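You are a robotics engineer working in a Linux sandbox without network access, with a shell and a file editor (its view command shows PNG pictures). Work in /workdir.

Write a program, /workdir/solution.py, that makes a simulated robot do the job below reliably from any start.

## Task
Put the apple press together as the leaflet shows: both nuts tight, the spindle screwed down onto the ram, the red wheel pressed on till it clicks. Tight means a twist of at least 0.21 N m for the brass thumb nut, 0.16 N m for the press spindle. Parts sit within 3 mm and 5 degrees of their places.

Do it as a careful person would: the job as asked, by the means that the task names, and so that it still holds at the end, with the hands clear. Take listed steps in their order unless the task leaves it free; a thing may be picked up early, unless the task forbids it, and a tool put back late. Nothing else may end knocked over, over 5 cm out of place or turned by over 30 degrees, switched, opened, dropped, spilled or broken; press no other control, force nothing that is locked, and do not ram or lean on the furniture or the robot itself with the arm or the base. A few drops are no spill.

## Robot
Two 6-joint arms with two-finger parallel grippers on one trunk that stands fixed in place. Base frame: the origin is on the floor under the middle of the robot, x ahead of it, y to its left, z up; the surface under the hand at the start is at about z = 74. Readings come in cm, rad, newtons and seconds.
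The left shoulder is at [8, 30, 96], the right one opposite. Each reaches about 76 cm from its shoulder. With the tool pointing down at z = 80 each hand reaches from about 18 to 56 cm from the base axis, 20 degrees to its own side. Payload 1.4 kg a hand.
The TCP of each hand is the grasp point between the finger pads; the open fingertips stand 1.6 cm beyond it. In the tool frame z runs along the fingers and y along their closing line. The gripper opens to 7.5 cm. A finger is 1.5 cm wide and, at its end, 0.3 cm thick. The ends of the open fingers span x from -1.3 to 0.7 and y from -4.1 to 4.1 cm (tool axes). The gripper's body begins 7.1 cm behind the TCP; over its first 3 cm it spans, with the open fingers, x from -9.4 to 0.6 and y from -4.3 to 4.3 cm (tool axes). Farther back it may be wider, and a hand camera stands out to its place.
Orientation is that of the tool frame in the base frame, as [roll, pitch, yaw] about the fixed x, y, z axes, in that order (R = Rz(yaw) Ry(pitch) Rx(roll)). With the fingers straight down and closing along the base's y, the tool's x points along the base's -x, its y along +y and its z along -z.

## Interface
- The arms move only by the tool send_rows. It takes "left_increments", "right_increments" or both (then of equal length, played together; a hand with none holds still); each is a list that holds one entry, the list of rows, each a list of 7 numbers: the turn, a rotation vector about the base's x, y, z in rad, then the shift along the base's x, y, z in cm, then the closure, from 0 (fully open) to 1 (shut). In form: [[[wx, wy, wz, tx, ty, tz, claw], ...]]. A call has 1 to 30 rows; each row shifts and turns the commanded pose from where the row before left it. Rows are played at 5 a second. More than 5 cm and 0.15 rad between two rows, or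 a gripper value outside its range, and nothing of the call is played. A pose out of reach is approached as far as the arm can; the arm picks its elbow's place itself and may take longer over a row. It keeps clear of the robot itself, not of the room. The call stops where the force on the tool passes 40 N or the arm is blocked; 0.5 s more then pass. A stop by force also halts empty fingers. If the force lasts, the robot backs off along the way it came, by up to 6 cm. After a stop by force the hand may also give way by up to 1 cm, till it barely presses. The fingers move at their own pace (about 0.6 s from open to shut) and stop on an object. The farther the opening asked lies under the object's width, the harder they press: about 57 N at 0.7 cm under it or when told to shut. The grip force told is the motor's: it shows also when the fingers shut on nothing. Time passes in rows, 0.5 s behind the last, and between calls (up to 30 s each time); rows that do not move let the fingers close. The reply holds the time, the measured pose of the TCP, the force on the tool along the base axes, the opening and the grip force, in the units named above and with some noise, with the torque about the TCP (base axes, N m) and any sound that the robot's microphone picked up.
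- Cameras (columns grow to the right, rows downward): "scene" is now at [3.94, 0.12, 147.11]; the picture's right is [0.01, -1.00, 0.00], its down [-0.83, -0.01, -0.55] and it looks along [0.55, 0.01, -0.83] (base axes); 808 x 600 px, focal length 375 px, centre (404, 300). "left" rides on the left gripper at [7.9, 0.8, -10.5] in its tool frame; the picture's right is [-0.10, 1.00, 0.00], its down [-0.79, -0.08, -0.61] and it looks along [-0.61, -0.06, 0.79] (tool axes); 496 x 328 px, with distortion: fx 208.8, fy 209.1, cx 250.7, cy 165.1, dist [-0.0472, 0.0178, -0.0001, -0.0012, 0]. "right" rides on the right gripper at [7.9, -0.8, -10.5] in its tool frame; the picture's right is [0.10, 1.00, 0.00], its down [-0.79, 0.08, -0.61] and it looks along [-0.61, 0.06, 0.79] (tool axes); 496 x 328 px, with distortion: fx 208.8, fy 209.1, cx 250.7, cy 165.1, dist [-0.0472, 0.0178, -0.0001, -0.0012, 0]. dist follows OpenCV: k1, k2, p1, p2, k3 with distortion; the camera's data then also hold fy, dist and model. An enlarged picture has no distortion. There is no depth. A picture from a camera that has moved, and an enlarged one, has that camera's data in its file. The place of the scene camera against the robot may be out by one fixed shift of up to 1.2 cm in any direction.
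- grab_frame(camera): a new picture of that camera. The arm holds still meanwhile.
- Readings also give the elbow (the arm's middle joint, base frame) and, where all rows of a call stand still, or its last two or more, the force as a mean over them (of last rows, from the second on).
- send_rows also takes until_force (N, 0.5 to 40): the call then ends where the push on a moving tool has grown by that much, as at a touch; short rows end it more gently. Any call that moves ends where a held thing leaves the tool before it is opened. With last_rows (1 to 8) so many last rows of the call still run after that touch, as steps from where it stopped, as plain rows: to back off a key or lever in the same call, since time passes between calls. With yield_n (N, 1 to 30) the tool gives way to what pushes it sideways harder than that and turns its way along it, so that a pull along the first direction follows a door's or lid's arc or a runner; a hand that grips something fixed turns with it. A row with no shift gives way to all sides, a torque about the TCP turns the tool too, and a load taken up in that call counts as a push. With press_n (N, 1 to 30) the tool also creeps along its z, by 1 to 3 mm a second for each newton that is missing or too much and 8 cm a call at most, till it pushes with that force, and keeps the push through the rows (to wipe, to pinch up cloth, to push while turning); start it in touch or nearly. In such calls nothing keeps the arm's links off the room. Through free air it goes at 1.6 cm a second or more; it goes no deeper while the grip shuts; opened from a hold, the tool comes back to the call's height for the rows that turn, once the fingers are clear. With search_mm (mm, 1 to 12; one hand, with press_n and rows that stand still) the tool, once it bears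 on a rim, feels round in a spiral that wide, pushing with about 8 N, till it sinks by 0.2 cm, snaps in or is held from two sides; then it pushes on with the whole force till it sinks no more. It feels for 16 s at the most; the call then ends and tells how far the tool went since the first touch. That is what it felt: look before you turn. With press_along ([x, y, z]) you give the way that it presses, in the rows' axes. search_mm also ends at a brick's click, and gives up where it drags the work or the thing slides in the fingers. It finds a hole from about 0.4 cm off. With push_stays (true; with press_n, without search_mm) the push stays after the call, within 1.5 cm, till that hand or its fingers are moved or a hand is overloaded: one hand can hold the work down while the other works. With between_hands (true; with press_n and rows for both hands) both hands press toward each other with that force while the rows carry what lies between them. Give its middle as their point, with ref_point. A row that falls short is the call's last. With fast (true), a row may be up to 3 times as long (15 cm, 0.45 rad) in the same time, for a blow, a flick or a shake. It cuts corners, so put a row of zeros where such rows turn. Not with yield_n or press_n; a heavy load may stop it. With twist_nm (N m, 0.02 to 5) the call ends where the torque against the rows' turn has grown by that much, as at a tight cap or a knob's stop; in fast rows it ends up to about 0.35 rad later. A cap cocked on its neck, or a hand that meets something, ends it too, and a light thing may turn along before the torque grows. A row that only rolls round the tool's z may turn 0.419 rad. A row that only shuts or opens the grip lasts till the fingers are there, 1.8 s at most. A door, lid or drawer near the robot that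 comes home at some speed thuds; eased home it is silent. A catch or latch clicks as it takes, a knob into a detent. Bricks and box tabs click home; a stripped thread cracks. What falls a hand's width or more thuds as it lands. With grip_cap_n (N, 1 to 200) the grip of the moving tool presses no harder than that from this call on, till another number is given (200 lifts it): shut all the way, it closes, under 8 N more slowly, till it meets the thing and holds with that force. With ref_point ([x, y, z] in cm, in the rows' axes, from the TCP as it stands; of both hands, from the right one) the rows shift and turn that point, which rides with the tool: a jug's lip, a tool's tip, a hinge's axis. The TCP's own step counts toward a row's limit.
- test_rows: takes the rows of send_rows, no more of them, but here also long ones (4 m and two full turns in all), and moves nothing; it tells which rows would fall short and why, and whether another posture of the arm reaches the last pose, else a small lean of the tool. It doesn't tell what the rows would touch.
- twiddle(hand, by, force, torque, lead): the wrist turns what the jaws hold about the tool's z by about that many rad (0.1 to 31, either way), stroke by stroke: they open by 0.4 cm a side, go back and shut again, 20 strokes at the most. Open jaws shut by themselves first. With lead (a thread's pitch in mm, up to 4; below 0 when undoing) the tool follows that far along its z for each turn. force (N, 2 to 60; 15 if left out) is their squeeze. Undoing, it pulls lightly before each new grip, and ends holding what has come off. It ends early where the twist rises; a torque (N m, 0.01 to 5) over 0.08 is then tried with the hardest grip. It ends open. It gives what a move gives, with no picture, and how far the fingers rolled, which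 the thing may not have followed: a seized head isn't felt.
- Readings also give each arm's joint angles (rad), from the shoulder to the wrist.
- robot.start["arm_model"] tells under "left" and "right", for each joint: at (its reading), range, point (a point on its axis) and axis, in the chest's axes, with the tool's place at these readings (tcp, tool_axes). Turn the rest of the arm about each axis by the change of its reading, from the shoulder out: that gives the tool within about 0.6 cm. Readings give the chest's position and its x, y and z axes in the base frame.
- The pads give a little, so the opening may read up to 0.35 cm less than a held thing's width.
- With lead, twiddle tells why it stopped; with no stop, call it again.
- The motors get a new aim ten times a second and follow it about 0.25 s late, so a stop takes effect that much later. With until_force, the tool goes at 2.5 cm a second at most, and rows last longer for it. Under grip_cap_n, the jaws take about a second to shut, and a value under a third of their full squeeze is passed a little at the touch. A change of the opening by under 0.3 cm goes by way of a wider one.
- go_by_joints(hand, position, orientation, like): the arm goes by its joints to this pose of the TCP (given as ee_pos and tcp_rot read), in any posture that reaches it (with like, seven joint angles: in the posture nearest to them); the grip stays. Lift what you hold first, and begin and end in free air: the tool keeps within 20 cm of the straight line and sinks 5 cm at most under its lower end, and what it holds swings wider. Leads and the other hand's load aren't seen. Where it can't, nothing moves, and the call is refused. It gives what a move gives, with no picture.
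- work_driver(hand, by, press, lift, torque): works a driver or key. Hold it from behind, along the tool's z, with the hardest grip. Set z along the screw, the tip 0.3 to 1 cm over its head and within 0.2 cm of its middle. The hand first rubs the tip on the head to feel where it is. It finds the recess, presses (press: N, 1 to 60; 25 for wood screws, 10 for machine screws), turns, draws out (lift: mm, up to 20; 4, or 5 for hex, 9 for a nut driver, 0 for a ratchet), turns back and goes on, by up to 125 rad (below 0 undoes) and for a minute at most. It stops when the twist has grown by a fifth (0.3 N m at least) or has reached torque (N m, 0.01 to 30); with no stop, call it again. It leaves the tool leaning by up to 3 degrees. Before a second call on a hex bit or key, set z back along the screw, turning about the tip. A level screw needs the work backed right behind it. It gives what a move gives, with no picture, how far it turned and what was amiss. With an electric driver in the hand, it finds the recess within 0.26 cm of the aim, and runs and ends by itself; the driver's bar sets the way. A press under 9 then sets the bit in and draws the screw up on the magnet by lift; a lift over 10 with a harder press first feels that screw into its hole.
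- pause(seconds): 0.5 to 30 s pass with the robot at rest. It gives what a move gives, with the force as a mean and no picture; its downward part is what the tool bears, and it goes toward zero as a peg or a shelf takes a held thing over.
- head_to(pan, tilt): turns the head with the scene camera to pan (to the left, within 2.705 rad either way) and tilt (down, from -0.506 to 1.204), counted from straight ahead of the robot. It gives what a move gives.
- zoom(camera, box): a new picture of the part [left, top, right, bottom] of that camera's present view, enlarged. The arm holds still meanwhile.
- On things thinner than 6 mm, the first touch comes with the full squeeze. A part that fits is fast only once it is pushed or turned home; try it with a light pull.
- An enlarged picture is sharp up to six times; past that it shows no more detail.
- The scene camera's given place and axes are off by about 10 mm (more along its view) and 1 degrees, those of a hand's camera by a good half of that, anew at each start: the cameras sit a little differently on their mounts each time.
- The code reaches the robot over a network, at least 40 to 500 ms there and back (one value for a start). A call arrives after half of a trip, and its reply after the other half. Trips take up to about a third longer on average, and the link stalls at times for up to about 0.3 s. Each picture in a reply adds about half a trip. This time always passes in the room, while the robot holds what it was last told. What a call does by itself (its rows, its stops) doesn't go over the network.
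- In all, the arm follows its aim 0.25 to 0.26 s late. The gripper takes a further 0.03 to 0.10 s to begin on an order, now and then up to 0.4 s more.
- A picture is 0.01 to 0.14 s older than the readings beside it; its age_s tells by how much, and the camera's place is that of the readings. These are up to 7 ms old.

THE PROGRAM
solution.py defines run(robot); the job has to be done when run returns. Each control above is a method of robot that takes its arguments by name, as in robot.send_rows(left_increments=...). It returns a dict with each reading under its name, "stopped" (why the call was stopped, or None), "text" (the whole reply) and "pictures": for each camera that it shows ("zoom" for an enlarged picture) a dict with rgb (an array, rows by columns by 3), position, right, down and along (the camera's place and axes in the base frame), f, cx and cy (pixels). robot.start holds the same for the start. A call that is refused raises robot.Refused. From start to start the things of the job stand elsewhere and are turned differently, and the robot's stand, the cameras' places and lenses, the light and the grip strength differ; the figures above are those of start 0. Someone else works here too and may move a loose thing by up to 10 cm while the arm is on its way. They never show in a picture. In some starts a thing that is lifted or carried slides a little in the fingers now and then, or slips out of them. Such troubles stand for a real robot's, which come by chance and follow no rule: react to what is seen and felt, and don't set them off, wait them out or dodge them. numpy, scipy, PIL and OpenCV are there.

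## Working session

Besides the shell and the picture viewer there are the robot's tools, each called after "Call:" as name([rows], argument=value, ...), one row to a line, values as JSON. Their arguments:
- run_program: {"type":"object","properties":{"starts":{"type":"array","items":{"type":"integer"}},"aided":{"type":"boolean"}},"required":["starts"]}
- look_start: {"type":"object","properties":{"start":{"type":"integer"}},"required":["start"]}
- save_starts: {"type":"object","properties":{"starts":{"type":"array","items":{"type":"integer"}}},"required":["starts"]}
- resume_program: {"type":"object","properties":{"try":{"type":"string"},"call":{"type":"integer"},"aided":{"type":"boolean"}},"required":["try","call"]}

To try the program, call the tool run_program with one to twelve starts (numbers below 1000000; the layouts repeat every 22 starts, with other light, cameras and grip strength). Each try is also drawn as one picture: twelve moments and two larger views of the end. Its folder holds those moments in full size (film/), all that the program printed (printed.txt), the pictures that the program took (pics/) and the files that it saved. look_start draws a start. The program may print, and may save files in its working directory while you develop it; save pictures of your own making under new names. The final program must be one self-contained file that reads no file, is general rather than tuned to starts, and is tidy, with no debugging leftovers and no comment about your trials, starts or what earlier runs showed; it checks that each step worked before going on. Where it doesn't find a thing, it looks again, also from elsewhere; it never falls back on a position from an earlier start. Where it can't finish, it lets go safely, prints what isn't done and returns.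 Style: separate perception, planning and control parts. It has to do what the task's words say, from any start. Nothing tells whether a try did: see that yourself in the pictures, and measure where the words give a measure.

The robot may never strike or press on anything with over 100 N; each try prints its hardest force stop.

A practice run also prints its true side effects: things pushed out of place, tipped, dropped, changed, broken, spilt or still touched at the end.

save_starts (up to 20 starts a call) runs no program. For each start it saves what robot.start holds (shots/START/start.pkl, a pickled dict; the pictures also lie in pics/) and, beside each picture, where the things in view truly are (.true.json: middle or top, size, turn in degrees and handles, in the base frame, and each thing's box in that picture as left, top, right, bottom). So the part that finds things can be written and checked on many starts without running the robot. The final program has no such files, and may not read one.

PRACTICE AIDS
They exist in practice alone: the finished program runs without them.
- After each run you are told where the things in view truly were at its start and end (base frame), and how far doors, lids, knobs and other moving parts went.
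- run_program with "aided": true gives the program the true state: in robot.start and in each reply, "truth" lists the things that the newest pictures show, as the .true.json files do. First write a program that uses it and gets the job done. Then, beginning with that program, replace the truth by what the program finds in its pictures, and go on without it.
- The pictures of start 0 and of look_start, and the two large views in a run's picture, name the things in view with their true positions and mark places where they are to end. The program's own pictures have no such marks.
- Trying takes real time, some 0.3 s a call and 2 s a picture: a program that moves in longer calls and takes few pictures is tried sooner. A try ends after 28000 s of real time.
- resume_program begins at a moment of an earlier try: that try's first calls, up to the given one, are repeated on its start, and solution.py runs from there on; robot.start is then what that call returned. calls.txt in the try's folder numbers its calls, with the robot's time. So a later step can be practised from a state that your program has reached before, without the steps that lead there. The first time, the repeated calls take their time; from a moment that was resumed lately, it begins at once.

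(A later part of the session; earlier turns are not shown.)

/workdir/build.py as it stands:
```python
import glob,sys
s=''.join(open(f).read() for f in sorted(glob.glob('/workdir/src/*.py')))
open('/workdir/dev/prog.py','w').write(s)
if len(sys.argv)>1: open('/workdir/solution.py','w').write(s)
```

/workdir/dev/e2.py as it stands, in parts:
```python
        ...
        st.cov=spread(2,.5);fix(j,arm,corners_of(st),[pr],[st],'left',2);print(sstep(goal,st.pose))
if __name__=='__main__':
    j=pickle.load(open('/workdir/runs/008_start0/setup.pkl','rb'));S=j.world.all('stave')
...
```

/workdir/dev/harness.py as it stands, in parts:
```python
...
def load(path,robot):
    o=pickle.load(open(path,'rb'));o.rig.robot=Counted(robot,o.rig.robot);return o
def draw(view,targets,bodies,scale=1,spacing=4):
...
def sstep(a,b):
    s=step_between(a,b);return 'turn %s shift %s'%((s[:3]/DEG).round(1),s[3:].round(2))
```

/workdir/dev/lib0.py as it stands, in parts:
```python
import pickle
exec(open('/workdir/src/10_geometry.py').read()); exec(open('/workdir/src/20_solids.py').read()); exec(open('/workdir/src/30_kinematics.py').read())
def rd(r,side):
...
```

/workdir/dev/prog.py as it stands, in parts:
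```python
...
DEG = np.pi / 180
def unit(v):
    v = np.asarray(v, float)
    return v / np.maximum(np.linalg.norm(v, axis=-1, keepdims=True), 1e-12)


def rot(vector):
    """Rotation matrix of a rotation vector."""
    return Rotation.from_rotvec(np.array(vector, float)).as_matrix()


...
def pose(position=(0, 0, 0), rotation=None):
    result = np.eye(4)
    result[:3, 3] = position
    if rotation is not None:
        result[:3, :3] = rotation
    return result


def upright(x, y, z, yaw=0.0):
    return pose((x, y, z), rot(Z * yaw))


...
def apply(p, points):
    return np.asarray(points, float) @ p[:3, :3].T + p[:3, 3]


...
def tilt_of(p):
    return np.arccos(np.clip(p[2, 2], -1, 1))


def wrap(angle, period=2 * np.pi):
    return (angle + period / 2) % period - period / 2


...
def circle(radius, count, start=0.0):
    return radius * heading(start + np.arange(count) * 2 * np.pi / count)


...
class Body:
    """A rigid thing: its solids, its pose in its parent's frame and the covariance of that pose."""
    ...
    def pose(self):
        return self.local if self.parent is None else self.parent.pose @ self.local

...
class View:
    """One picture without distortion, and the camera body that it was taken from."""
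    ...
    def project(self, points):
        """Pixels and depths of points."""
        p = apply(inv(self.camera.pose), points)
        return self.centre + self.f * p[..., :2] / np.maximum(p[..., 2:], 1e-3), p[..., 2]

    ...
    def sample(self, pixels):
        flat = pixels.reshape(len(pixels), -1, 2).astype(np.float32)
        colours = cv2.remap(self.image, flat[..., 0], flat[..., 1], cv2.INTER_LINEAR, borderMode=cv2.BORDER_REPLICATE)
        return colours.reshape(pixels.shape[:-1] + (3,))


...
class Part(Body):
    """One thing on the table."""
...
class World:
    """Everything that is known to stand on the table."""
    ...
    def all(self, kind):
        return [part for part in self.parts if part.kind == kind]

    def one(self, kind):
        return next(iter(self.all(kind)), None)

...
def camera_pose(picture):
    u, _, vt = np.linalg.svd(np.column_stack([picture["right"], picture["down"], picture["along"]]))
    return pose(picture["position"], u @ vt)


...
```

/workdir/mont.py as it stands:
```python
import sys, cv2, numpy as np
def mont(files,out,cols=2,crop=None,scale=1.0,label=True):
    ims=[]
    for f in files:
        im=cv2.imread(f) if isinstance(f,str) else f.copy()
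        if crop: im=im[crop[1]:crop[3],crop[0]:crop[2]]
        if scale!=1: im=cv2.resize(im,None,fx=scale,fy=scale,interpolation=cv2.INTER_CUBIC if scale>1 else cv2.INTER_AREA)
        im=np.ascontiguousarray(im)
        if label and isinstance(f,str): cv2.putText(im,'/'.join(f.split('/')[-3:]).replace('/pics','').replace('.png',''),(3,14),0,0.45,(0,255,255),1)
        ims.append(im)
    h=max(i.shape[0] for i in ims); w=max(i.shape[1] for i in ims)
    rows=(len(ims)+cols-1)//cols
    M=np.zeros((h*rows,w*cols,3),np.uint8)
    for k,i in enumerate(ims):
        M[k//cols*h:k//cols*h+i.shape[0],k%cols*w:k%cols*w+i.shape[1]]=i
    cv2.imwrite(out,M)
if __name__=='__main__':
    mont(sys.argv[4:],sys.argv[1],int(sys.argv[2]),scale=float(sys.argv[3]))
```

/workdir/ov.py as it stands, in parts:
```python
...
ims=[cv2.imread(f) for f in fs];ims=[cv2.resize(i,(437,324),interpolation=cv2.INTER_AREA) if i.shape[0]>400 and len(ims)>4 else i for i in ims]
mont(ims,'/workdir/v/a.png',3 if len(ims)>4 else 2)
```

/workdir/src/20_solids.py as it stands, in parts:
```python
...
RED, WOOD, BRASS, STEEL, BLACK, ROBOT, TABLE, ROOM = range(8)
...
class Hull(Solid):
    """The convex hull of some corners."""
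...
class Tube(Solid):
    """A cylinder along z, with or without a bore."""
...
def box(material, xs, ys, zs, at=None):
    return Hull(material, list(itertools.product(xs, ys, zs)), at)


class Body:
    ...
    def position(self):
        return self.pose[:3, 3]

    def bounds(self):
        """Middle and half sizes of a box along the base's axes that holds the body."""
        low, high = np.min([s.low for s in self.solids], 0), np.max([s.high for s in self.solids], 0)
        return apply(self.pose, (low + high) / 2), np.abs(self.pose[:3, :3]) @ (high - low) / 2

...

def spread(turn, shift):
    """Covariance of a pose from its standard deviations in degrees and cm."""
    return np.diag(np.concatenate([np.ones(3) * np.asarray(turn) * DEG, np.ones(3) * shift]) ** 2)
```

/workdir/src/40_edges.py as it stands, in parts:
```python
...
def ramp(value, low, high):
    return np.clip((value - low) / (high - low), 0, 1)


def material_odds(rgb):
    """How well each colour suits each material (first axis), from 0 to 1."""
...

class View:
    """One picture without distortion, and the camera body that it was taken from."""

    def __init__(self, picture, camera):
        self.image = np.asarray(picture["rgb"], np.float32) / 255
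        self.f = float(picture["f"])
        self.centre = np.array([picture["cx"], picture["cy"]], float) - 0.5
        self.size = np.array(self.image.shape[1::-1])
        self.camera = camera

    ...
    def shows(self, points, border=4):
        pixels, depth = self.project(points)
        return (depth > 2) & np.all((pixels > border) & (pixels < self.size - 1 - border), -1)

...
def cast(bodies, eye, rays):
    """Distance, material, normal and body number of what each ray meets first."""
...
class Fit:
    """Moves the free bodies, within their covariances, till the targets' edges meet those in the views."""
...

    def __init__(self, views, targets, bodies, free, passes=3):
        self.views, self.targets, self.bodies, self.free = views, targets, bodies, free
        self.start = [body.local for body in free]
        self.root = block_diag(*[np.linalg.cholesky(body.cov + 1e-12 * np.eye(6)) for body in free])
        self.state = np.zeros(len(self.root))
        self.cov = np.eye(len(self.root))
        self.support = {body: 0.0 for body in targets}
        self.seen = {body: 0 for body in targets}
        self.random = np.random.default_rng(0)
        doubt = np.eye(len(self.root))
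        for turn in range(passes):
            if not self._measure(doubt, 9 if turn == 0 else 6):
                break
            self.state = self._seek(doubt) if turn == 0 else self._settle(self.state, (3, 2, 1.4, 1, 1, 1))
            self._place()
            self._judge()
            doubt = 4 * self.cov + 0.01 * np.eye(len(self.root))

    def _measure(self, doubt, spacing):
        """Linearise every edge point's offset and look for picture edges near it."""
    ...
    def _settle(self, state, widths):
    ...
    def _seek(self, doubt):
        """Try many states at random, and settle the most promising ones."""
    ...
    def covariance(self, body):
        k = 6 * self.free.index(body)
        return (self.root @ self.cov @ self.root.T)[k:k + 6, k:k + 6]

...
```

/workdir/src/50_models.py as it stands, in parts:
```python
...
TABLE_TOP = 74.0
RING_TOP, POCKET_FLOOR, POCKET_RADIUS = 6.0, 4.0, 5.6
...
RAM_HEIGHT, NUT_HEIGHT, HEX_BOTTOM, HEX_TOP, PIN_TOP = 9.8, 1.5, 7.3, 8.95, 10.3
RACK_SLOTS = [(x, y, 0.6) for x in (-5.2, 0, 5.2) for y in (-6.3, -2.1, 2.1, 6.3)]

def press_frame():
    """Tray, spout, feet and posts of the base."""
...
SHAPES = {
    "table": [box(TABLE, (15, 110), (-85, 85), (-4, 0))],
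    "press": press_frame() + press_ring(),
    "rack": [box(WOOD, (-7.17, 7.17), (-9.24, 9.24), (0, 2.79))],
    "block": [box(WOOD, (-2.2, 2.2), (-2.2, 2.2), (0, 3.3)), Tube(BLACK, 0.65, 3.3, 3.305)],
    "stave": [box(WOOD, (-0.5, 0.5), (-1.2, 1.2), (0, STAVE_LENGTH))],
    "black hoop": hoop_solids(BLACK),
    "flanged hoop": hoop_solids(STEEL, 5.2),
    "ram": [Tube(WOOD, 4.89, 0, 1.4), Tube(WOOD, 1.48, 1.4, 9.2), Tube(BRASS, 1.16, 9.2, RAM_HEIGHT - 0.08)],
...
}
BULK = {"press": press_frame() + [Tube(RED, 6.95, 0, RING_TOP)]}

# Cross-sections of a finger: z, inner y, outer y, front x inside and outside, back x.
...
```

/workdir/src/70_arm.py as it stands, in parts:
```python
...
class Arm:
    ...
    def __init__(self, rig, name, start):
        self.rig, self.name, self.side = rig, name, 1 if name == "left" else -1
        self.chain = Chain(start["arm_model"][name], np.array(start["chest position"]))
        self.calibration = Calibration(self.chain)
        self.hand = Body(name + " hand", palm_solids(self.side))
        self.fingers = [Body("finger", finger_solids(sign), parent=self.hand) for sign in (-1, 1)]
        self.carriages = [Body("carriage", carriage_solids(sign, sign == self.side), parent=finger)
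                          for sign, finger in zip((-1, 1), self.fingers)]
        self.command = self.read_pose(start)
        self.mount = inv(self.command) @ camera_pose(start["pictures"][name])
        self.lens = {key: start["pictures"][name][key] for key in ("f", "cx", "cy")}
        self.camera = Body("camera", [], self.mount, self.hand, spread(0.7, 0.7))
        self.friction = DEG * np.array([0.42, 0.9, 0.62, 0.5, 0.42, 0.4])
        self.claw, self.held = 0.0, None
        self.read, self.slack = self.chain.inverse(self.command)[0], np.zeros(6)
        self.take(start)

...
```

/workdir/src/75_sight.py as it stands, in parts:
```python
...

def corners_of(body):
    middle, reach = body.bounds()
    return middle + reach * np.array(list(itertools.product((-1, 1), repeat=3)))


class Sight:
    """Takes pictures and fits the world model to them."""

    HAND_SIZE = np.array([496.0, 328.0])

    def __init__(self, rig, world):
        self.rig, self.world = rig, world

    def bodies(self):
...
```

```bash
cd /workdir; ls runs/013_start0/pics; cat runs/013_start0/pics/003_zoom.json; cat > dev/data.py <<'E'
from harness import *
import glob,json
def pic(path):
    d=json.load(open(path[:-4]+'.json'));d['rgb']=cv2.imread(path)[...,::-1].copy();return d
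def parked(n):
    d=[x for x in sorted(glob.glob('/workdir/runs/01[345]_start%d'%n))][0]
    fs=sorted(glob.glob(d+'/pics/*zoom.png'));return [pic(f) for f in fs]
E
cat > dev/t20.py <<'E'
from data import *
ims=[]
for n in range(20):
    P=parked(n);p=P[0];cam=Body('c',[],camera_pose(p));v=View(p,cam)
    S=3.2
    ys,xs=np.meshgrid(np.arange(60,-75,-1/S),np.arange(92,18,-1/S))
    pts=np.stack([xs,ys,np.full_like(xs,74.8)],-1);px,_=v.project(pts)
    im=(255*v.sample(px)[...,::-1]**.8).astype('uint8').copy()
    cv2.putText(im,str(n),(3,14),0,.5,(0,0,255),2)
    for s in (1,-1): cv2.circle(im,(int((60-30*s)*S),int((92-6)*S)),int(62*S),(255,0,0),1)
    ims.append(im)
mont(ims,'/workdir/v/a.png',4)
E
cd dev; python3 t20.py
```

```text
000_left.json
000_left.png
000_right.json
000_right.png
000_scene.json
000_scene.png
003_zoom.json
003_zoom.png
004_zoom.json
004_zoom.png
006_zoom.json
006_zoom.png
007_zoom.json
007_zoom.png
008_zoom.json
008_zoom.png
009_zoom.json
009_zoom.png
010_zoom.json
010_zoom.png
{"position": [4.24, 0.01, 147.42], "right": [0.0017, -1.0, 0.0], "down": [-0.8139, -0.0014, -0.5809], "along": [0.5809, 0.001, -0.8139], "f": 374.8, "cx": 404.0, "cy": 300.0, "age_s": 0.039}
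```

View /workdir/v/a.png

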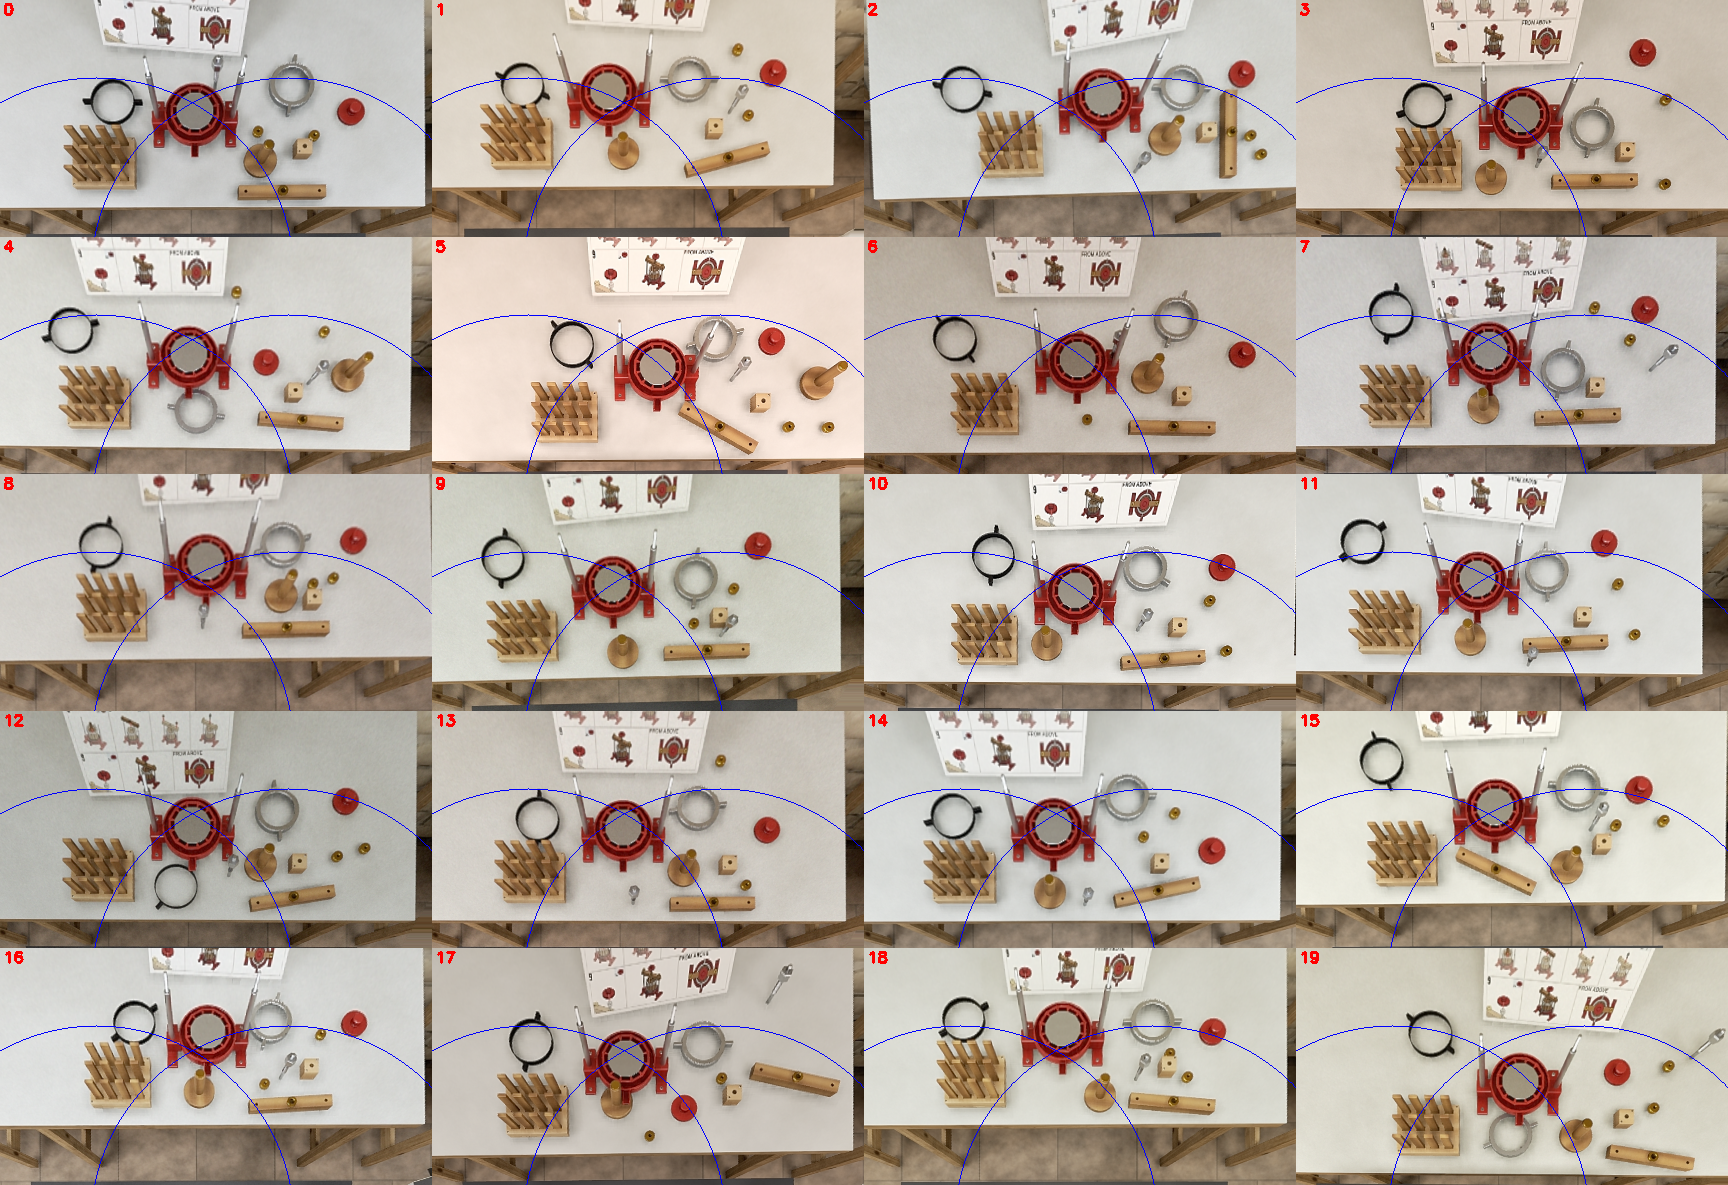

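```bash
cd /workdir; cat >> dev/data.py <<'E'
def mosaic(n):
    P=parked(n);t=P[1:];rgb=np.vstack([np.hstack([p['rgb'] for p in t[3*j:3*j+3]]) for j in range(2)])
    return dict(t[0],rgb=rgb)
E
cd dev; python3 -c "
from data import *
for p in parked(6): print(p['rgb'].shape,p['f'],p['cx'],p['cy'])
a=mosaic(6)['rgb'][100:720,600:1950,::-1];b=mosaic(5)['rgb'][150:800,750:2100,::-1]
cv2.imwrite('/workdir/v/a.png',np.vstack([a,b]))
s=pickle.load(open('/workdir/shots/0/start.pkl','rb'));print(np.array(s['arm_model']['left']['range'])/DEG)
"
```

```text
(600, 808, 3) 351.2 404.0 300.0
(600, 808, 3) 1053.5 1212.0 660.0
(600, 808, 3) 1053.3 404.0 659.9
(600, 808, 3) 1053.5 -404.0 660.0
(600, 808, 3) 1053.5 1212.0 60.0
(600, 808, 3) 1053.3 404.0 60.1
(600, 808, 3) 1053.5 -404.0 60.0
[[-148.  173.]
 [ -88.  118.]
 [   0.    0.]
 [   2.  175.]
 [ -88.   88.]
 [   2.  178.]
 [-118.  118.]]
```

View /workdir/v/a.png

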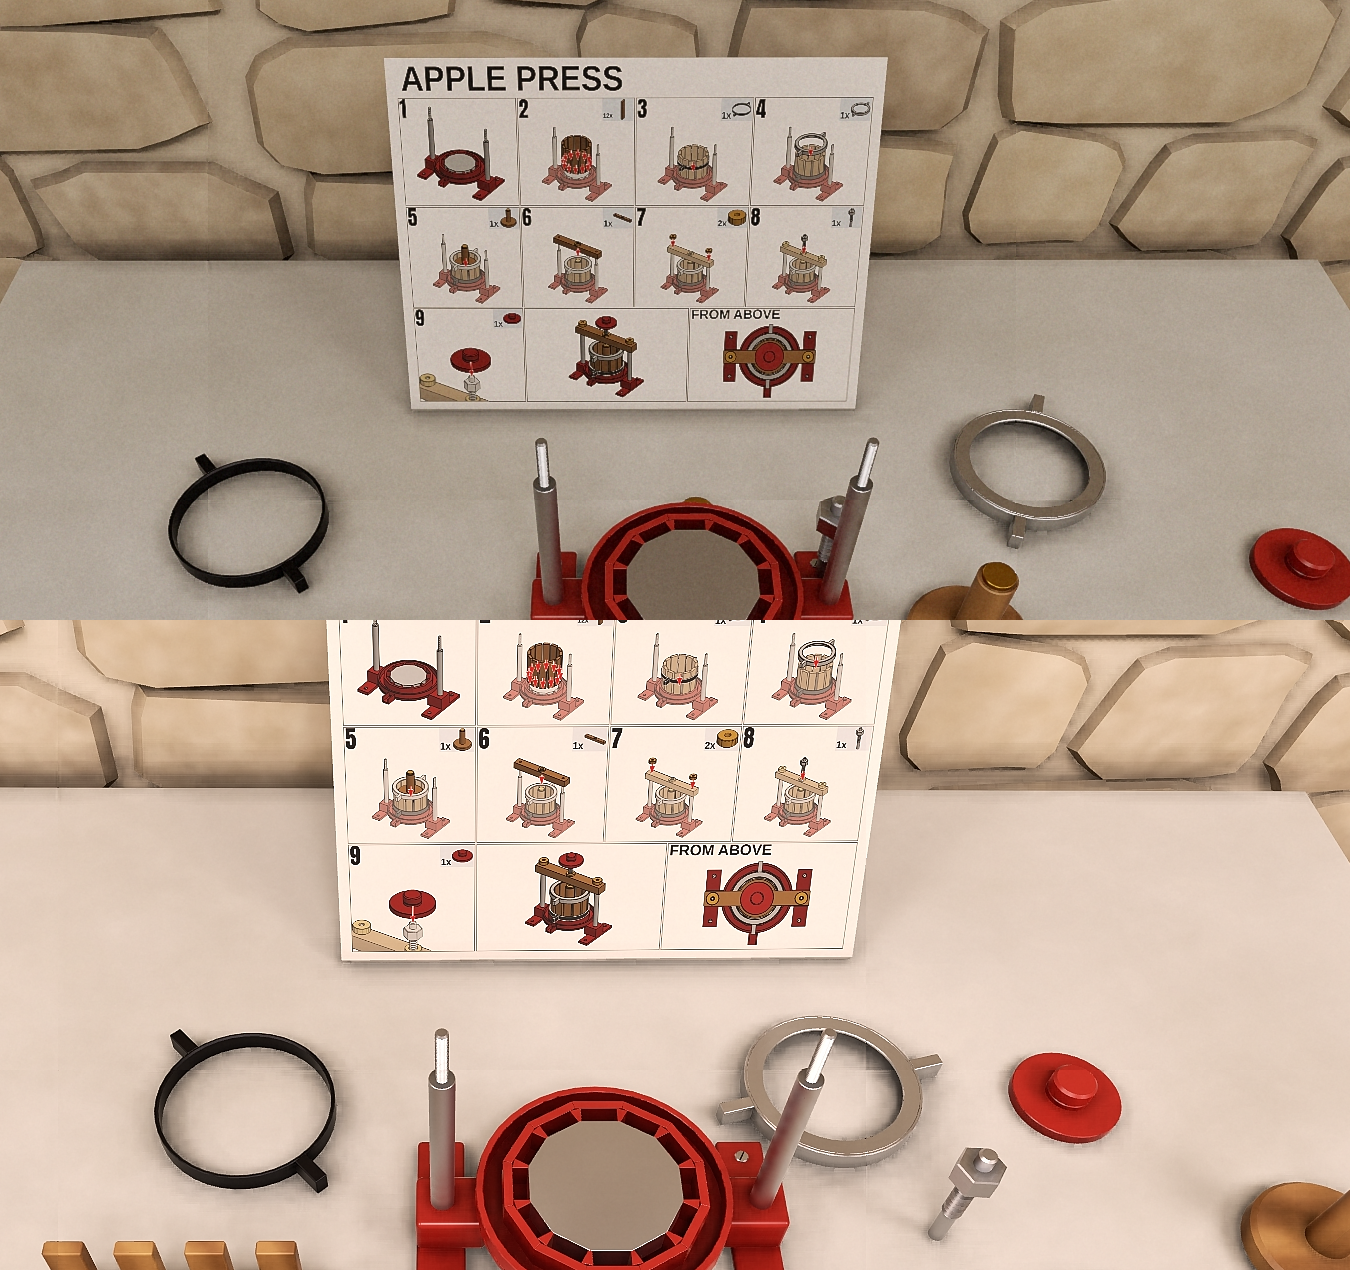

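```bash
cd /workdir/dev; cat > t21.py <<'E'
from data import *
from scipy.optimize import least_squares
m=mosaic(6);v=View(m,Body('c',[],camera_pose(m)))
px=np.array([(385,58),(887,57),(855,408),(412,408)])+(600,100)
def corners(p):
    x,y,yaw,lean,w,h=p;T=upright(x,y,74.2,yaw)@pose((0,0,0),rot(Y*lean));return T,apply(T,[(0,w/2,h),(0,-w/2,h),(0,-w/2,0),(0,w/2,0)])
r=least_squares(lambda p:(v.project(corners(p)[1])[0]-px).ravel(),[75,0,0,.3,40,30]);print(r.x,r.x[3]/DEG,r.fun)
T,_=corners(r.x);S=22
ys,zs=np.meshgrid(np.arange(22,-22,-1/S),np.arange(33,-1,-1/S))
im=(255*v.sample(v.project(apply(T,np.stack([0*ys,ys,zs],-1)))[0])[...,::-1]).astype('uint8').copy()
for y in range(-20,21,5): cv2.line(im,(int((22-y)*S),0),(int((22-y)*S),8),(0,0,255),2);cv2.putText(im,str(y),(int((22-y)*S),22),0,.4,(0,0,255))
for z in range(0,31,5): cv2.line(im,(0,int((33-z)*S)),(8,int((33-z)*S)),(0,0,255),2);cv2.putText(im,str(z),(10,int((33-z)*S)),0,.4,(0,0,255))
cv2.imwrite('/workdir/v/a.png',im)
E
python3 t21.py
```

```text
[74.26 -1.94  0.    0.55 42.17 30.15] 31.45602266984391 [ 0.05 -0.27  0.04  0.27 -0.05 -0.28 -0.05  0.28]
```

View /workdir/v/a.png

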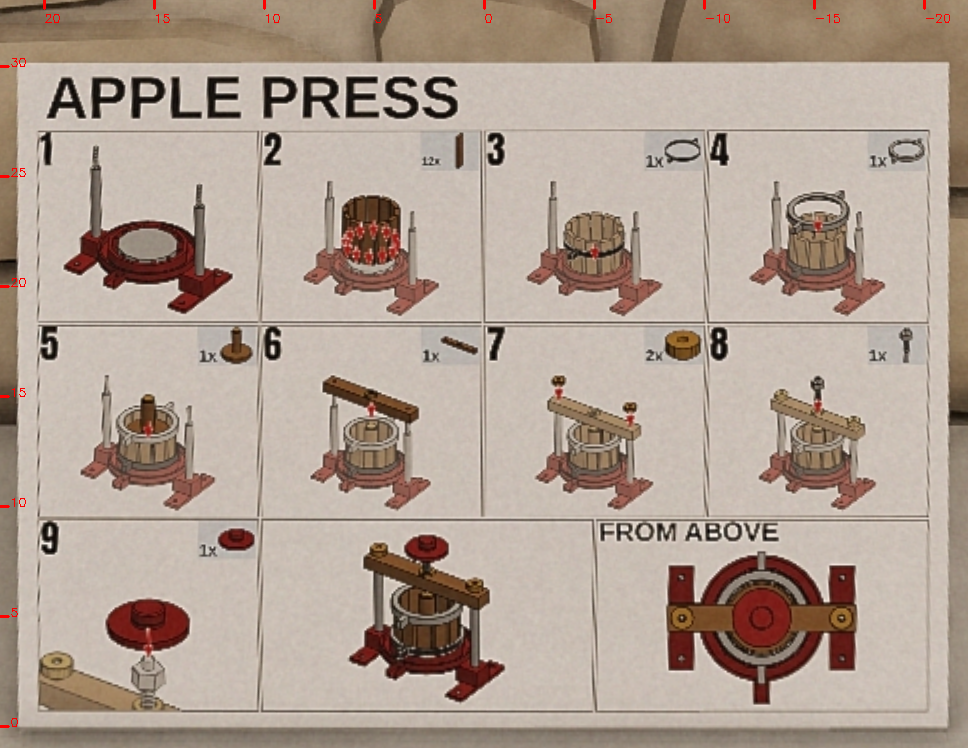

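```bash
cd /workdir; python3 - <<'E'
import re
p='src/40_edges.py';s=open(p).read()
s=s.replace('''        self.image = np.asarray(picture["rgb"], np.float32) / 255
''','''        self.image = np.asarray(picture["rgb"], np.float32) * (camera.gain / 255).astype(np.float32)
''')
s=s.replace('''class View:
''','''class Camera(Body):
    """A camera, with the gains that make the table look plain grey in its pictures."""

    def __init__(self, where, parent, cov):
        super().__init__("camera", [], where, parent, cov)
        self.gain = np.ones(3)

    def balance(self, view, table_points):
        colours = view.sample(view.project(table_points[view.shows(table_points)])[0][None])[0]
        change = 0.76 / np.median(colours[colours.sum(1) >= np.percentile(colours.sum(1), 40)], 0)
        self.gain = self.gain * change
        view.image *= change.astype(np.float32)


class View:
''')
s=s.replace("def __init__(self, views, targets, bodies, free, passes=3):","def __init__(self, views, targets, bodies, free, passes=3, seek=True):")
s=s.replace('''        doubt = np.eye(len(self.root))
        for turn in range(passes):
            if not self._measure(doubt, 9 if turn == 0 else 6):
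                break
            self.state = self._seek(doubt) if turn == 0 else self._settle(self.state, (3, 2, 1.4, 1, 1, 1))
''','''        doubt = np.eye(len(self.root)) * seek
        for turn in range(passes):
            if not self._measure(doubt, 9 if turn == 0 else 6):
                break
            self.state = self._seek(doubt) if seek and turn == 0 else self._settle(self.state, (3, 2, 1.4, 1, 1, 1))
''')
s=s.replace("doubt = 4 * self.cov + 0.01 * np.eye(len(self.root))","doubt = 4 * self.cov + 0.01 * seek * np.eye(len(self.root))")
open(p,'w').write(s)
p='src/50_models.py';s=open(p).read()
s=s.replace('''    "rack": [''','''    "leaflet": [box(ROOM, (0, 0.3), (-21, 21), (0, 30), LEAFLET_LEAN)],
    "rack": [''')
s=s.replace('''RACK_SLOTS =''','''LEAFLET_LEAN = pose((0, 0, 0.2), rot(Y * 31 * DEG))
LEAFLET_REDS = [(16.3, 4.6), (15.3, 5), (14.3, 4.6), (-12.6, 5.7), (-12.6, 4.2), (-11.9, 5), (-13.3, 5), (-8.9, 6.4), (-8.9, 3.4),
                (-16.3, 6.4), (-16.3, 3.4), (2.6, 8), (0.3, 2.5), (4.8, 3.9), (13.2, 20), (17.9, 21.6), (15.3, 20.5)]
RACK_SLOTS =''')
s=s.replace('''BULK = {"press": press_frame() + [Tube(RED, 6.95, 0, RING_TOP)]}
''','''BULK = {"press": press_frame() + [Tube(RED, 6.95, 0, RING_TOP)],
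        "leaflet": [Hull(ROOM, [(x, y, z) for y in (-21.5, 21.5) for x, z in ((-0.7, 0), (15, 26.8), (17, 26.8), (17, 0))])]}
# The least turn about its upright axis after which a thing looks the same; 0 for a round one.
PERIODS = {"press": 360 * DEG, "leaflet": 360 * DEG, "rack": 180 * DEG, "block": 90 * DEG, "stave": 180 * DEG,
           "black hoop": 180 * DEG, "flanged hoop": 180 * DEG, "beam": 180 * DEG, "spindle": 60 * DEG, "ram": 0, "nut": 0, "wheel": 0}
''')
open(p,'w').write(s)
p='src/70_arm.py';s=open(p).read()
s=s.replace('Body("camera", [], self.mount, self.hand, spread(0.7, 0.7))','Camera(self.mount, self.hand, spread(0.7, 0.7))')
open(p,'w').write(s)
E
cat > src/57_search.py <<'E'


# =============================================================================
# Perception: finding things anywhere on the table
# =============================================================================

def grid(xs, ys, step, height=TABLE_TOP):
    x, y = np.meshgrid(np.arange(xs[0], xs[1] + 1e-6, step), np.arange(ys[0], ys[1] + 1e-6, step))
    return np.column_stack([x.ravel(), y.ravel(), np.full(x.size, height)])


def disc(radius):
    return cv2.getStructuringElement(cv2.MORPH_ELLIPSE, (2 * radius + 1, 2 * radius + 1))


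@functools.lru_cache(maxsize=None)
def marks_of(kind):
    """Points on a thing and the material that a picture from above shows at each."""
    if kind == "leaflet":
        return apply(LEAFLET_LEAN, [(0, y, z) for y, z in LEAFLET_REDS]), np.full(len(LEAFLET_REDS), RED)
    bodies = [Body(kind, SHAPES[kind])] + [Body("stave", SHAPES["stave"], pose(slot)) for slot in RACK_SLOTS if kind == "rack"]
    middle, reach = bodies[0].bounds()
    random = np.random.default_rng(0)
    points, materials = [], []
    for eye in middle + circle(40, 6) + 55 * Z:
        rays = unit(middle + reach * random.uniform(-1, 1, (300, 3)) - eye)
        depth, material = cast(bodies, eye, rays)[:2]
        chosen = np.isfinite(depth) & ((material == RED) | (kind != "press"))
        points.append(eye + rays[chosen] * (depth[chosen, None] + 0.1))
        materials.append(material[chosen])
    order = random.permutation(sum(map(len, points)))[:160]
    return np.vstack(points)[order], np.concatenate(materials)[order]


class Clues:
    """What a view shows of each material that the known bodies don't account for."""

    STEP = 2

    def __init__(self, view):
        self.view = view
        size = tuple(int(n) for n in view.size // self.STEP)
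        smooth = cv2.GaussianBlur(view.image.mean(2), (0, 0), 1.1)
        slope = np.hypot(cv2.Sobel(smooth, cv2.CV_32F, 1, 0), cv2.Sobel(smooth, cv2.CV_32F, 0, 1)) / 8
        busy = cv2.resize(ramp(slope, 0.011, 0.022), size, interpolation=cv2.INTER_AREA)
        busy = cv2.morphologyEx(cv2.dilate(busy, disc(1)), cv2.MORPH_CLOSE, disc(3))
        colours = cv2.resize(view.image, size, interpolation=cv2.INTER_AREA)
        self.odds = material_odds(colours)
        self.odds[ROOM] = self.odds[ROBOT] = 1
        self.odds[TABLE] *= (1 - busy) * ramp(np.ptp(colours, axis=2), 0.12, 0.07) * ramp(colours.mean(2), 0.35, 0.5)
        self.shown = self.odds[:BLACK + 1].copy()
        self.shown[STEEL] *= np.maximum(busy, ramp(colours.mean(2), 0.6, 0.5))
        self.depth = np.full(size[::-1], np.inf)
        self.known = np.where(self._table_outline(), TABLE, ROOM)
        self.gains = None

    def _table_outline(self):
        plain = cv2.morphologyEx((self.odds[TABLE] > 0.6).astype(np.uint8), cv2.MORPH_OPEN, disc(4))
        count, labels, sizes, _ = cv2.connectedComponentsWithStats(plain)
        points = grid((38, 80), (-50, 50), 1.5)
        votes = np.bincount(labels[self._cells(points[self.view.shows(points)])[0]], minlength=count)
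        votes[0] = 0
        outline = np.zeros_like(plain)
        if votes.any():
            table = np.isin(labels, np.flatnonzero(votes > 0.03 * votes.max()))
            cv2.fillConvexPoly(outline, cv2.convexHull(cv2.findNonZero(table.astype(np.uint8))), 1)
        return outline > 0

    def _cells(self, points):
        pixels, depth = self.view.project(points)
        cells = np.clip((pixels + 0.5) / self.STEP, 0, np.array(self.depth.shape[::-1]) - 1).astype(int)
        return (cells[..., 1], cells[..., 0]), np.where(np.all(np.abs(pixels + 0.5 - (cells + 0.5) * self.STEP) < 2, -1), depth, np.inf)

    def explain(self, bodies):
        eye, along = self.view.camera.position, self.view.camera.pose[:3, 2]
        for body in bodies:
            (rows, columns), _ = self._cells(corners_of(body))
            window = np.s_[rows.min():rows.max() + 1, columns.min():columns.max() + 1]
            rows, columns = np.mgrid[window]
            rays = self.view.rays((np.column_stack([columns.ravel(), rows.ravel()]) + 0.5) * self.STEP - 0.5)
            depth, material = cast([body], eye, rays)[:2]
            depth = (depth * np.abs(rays @ along)).reshape(rows.shape)
            self.known[window] = np.where(depth < self.depth[window], material.reshape(rows.shape), self.known[window])
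            self.depth[window] = np.minimum(depth, self.depth[window])
        self.gains = None

    def gain(self, points, materials):
        """From 1, where a point would explain something new, to -1, where the picture speaks against it."""
        if self.gains is None:
            explained = np.max([cv2.dilate((self.known == m).astype(np.uint8), disc(3)) * odds for m, odds in enumerate(self.odds)], 0)
            self.gains = self.shown * (1 - explained) - 0.8 * (1 - self.shown)
        cells, depth = self._cells(points)
        return np.where((depth > 3) & (depth < self.depth[cells] + 0.3), self.gains[(materials, *cells)], 0)

    def bare(self, points):
        """Whether the picture shows the bare table at some points."""
        cells, depth = self._cells(points)
        return np.isfinite(depth) & (self.known[cells] == TABLE) & (self.odds[TABLE][cells] > 0.5)


def likely_poses(clues, kind, rest, places, count):
    """The places and yaws at which a thing, resting in some way, explains the most, with their scores."""
    points, materials = marks_of(kind)
    points = apply(rest, points)
    period = PERIODS[kind] if rest[2, 2] > 0.99 else 2 * np.pi
    size = np.linalg.norm(points[:, :2], axis=1).max()
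    yaws = np.arange(0, max(period, 1e-6), np.clip(0.9 / size, 3 * DEG, 30 * DEG))

    def scores(spots, turns, chosen):
        turned_points = np.einsum("nij,pj->npi", rot(np.outer(yaws, Z)), points[chosen]).astype(np.float32)
        where = places[spots, None].astype(np.float32) + turned_points[turns]
        return sum(clue.gain(where, materials[chosen]).mean(1) for clue in clues)

    spots, turns = (index.ravel() for index in np.mgrid[:len(places), :len(yaws)])
    for used, kept in ((4, 40000), (16, 2000), (160, 2000)):
        score = scores(spots, turns, slice(used))
        best = np.argsort(-score)[:kept]
        spots, turns, score = spots[best], turns[best], score[best]
    found = []
    while len(found) < count and len(score) and score[0] > 0.08:
        found.append((score[0], upright(*places[spots[0]], yaws[turns[0]]) @ rest))
        apart = (np.linalg.norm(places[spots] - places[spots[0]], axis=1) > max(1.2, 0.3 * size)) \
            | (np.abs(wrap(yaws[turns] - yaws[turns[0]], max(period, 1e-6))) > 25 * DEG)
        spots, turns, score = spots[apart], turns[apart], score[apart]
    return found


def resting_spread(part, shift, turn):
    """Covariance of a thing that can only slide and turn on what it stands on."""
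    is_round = not PERIODS[part.kind] and tilt_of(part.pose) < 0.1
    return spread((0.05, 0.05, 0 if is_round else turn), (shift, shift, 0.01))


def find(kind, clues, bodies, places, rests=(np.eye(4),), count=4):
    """The best fitting thing of a kind that the clues hold, or None."""
    guesses = sorted((guess for rest in rests for guess in likely_poses(clues, kind, rest, places, count)), key=lambda g: -g[0])
    best, best_merit = None, 0
    for score, where in guesses[:2 * count]:
        if score < 0.45 * guesses[0][0] or best_merit > 1.25 * score + 0.5:
            break
        part = Part(kind, where)
        part.cov = resting_spread(part, 0.5, 12 if kind == "spindle" else 6)
        fit = Fit([clue.view for clue in clues], [part], bodies + [part], [part], passes=2)
        points, materials = marks_of(kind)
        score = sum(clue.gain(apply(part.pose, points), materials).mean() for clue in clues)
        part.merit = score, fit.support[part], fit.seen[part]
        if score > 0.12 and fit.support[part] > 0.55 and fit.seen[part] > 12 and score + fit.support[part] > best_merit:
            best, best_merit = part, score + fit.support[part]
    return best
E
python3 - <<'E'
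p='/workdir/src/75_sight.py';s=open(p).read()
a=s.index('def corners_of');b=s.index('class Sight')
blk=s[a:b];s=s[:a]+s[b:];open(p,'w').write(s)
p='/workdir/src/20_solids.py';s=open(p).read()
s=s.replace('def spread(turn',blk+'def spread(turn');open(p,'w').write(s)
E
python3 build.py; cat > dev/t22.py <<'E'
from data import *
def survey(n,verbose=True):
    m=mosaic(n);cam=Camera(camera_pose(m),None,None);v=View(m,cam);W=World()
    cam.balance(v,grid((38,80),(-50,50),1.5))
    t=time.time();c=Clues(v);out=[]
    places=grid((18,82),(-75,75),.5);places=places[np.hypot(places[:,0]-6,np.abs(places[:,1])-30)<78]
    # press and camera
    sc,T=likely_poses([c],'press',np.eye(4),grid((30,75),(-35,35),1.),1)[0]
    pr=Part('press',T,cov=spread((.02,.02,4),(1.5,1.5,.01)));cam.cov=spread((1,1,0),(0,0,1.5));W.parts.append(pr)
    f=Fit([v],[pr],[W.table,pr],[cam,pr],passes=4);out.append(('press',round(sc,2),round(f.support[pr],2),f.seen[pr]))
    cam.cov=f.covariance(cam);c.explain([pr])
    sc,T=likely_poses([c],'leaflet',np.eye(4),grid((pr.position[0]+8,100),(-40,40),.7),1)[0]
    lf=Part('leaflet',T,cov=spread((0,1.5,3),(.8,.8,.1)));W.parts.append(lf)
    f=Fit([v],[lf],[W.table]+W.parts,[lf]);out.append(('leaflet',round(sc,2),round(f.support[lf],2),round(tilt_of(lf.pose)/DEG,1)));c.explain([lf])
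    sc,T=likely_poses([c],'rack',np.eye(4),grid((18,75),(-60,60),.8),1)[0]
    rk=Part('rack',T,cov=spread((.02,.02,4),(1,1,.01)));S=[Body('stave',SHAPES['stave'],pose(s),rk) for s in RACK_SLOTS];W.parts+=[rk]+S
    pr.cov=spread((.02,.02,.3),(.5,.5,.01))
    f=Fit([v],[rk,pr]+S,[W.table]+W.parts,[cam,pr,rk]);out.append(('rack',round(sc,2),round(f.support[rk],2),round(min(f.support[s] for s in S),2)));c.explain([rk]+S)
    for k in ('beam','ram','block','wheel','black hoop','flanged hoop','nut','nut','spindle'):
        p=find(k,[c],[W.table]+W.parts,places)
        if p is None: out.append((k,'NONE'));continue
        W.parts.append(p);c.explain([p]);out.append((k,)+tuple(round(float(x),2) for x in p.merit))
    free=[p for p in W.parts if p.parent is None and p.kind!='leaflet']
    for p in free: p.cov=resting_spread(p,1,2)
    cam.cov=spread((1,1,0),(0,0,1.5))
    f=Fit([v],free+S,[W.table]+W.parts,[cam]+free,passes=3,seek=False)
    if verbose: print(n,'%.1fs'%(time.time()-t),sstep(camera_pose(m),cam.pose),' '.join(str(o).replace(' ','').replace("'","").replace('np.float64','').replace('np.float32','') for o in out))
    return W,v,c
if __name__=='__main__':
    ims=[];Ws={}
    for n in map(int,sys.argv[1:]):
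        W,v,c=survey(n);Ws[n]=W
        im=draw(v,W.parts,[W.table]+W.parts,1,3);ims.append(cv2.resize(im[100:1100,400:2200],None,fx=.5,fy=.5,interpolation=cv2.INTER_AREA))
        pickle.dump(W,open('/workdir/dev/world%d.pkl'%n,'wb'))
    c.gain(np.zeros((1,3)),np.zeros(1,int));ims.append((np.stack([c.gains[STEEL],c.gains[WOOD],c.gains[RED]],-1)[50:550,200:1100]*127+127).astype('uint8'))
    mont(ims[-4:],'/workdir/v/a.png',2)
E
cd dev; python3 t22.py 0 5 6
```

```text
0 6.5s turn [ 0.6  0.  -0. ] shift [ 0.   -0.   -2.07] (press,(0.81),0.94,1131) (leaflet,(0.73),1.0,(0.9)) (rack,(0.91),0.99,0.78) (beam,0.98,0.98,300.0) (ram,0.97,0.96,185.0) (block,0.57,0.92,86.0) (wheel,0.97,0.97,100.0) (blackhoop,0.94,0.92,252.0) (flangedhoop,0.98,0.97,357.0) (nut,0.97,1.0,46.0) (nut,0.82,0.97,36.0) (spindle,0.95,0.96,78.0)
5 7.1s turn [-0.6  1.1  0. ] shift [ 0.   -0.   -0.23] (press,(0.8),0.96,1261) (leaflet,(0.82),1.0,(1.0)) (rack,(0.87),0.72,0.84) (beam,0.97,0.99,299.0) (ram,0.98,0.97,155.0) (block,NONE) (wheel,0.98,1.0,109.0) (blackhoop,0.92,0.97,291.0) (flangedhoop,0.83,0.93,337.0) (nut,0.98,1.0,40.0) (nut,0.93,0.95,40.0) (spindle,1.0,0.96,88.0)
6 6.7s turn [ 0.2 -1.  -0. ] shift [ 0.   -0.   -1.21] (press,(0.86),0.94,1070) (leaflet,(0.82),1.0,(1.1)) (rack,(0.92),0.98,0.88) (beam,0.96,0.98,266.0) (ram,0.96,0.96,158.0) (block,0.47,0.93,76.0) (wheel,0.99,0.98,89.0) (blackhoop,0.92,0.94,233.0) (flangedhoop,0.99,0.98,315.0) (nut,0.96,0.91,43.0) (nut,NONE) (spindle,NONE)
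```

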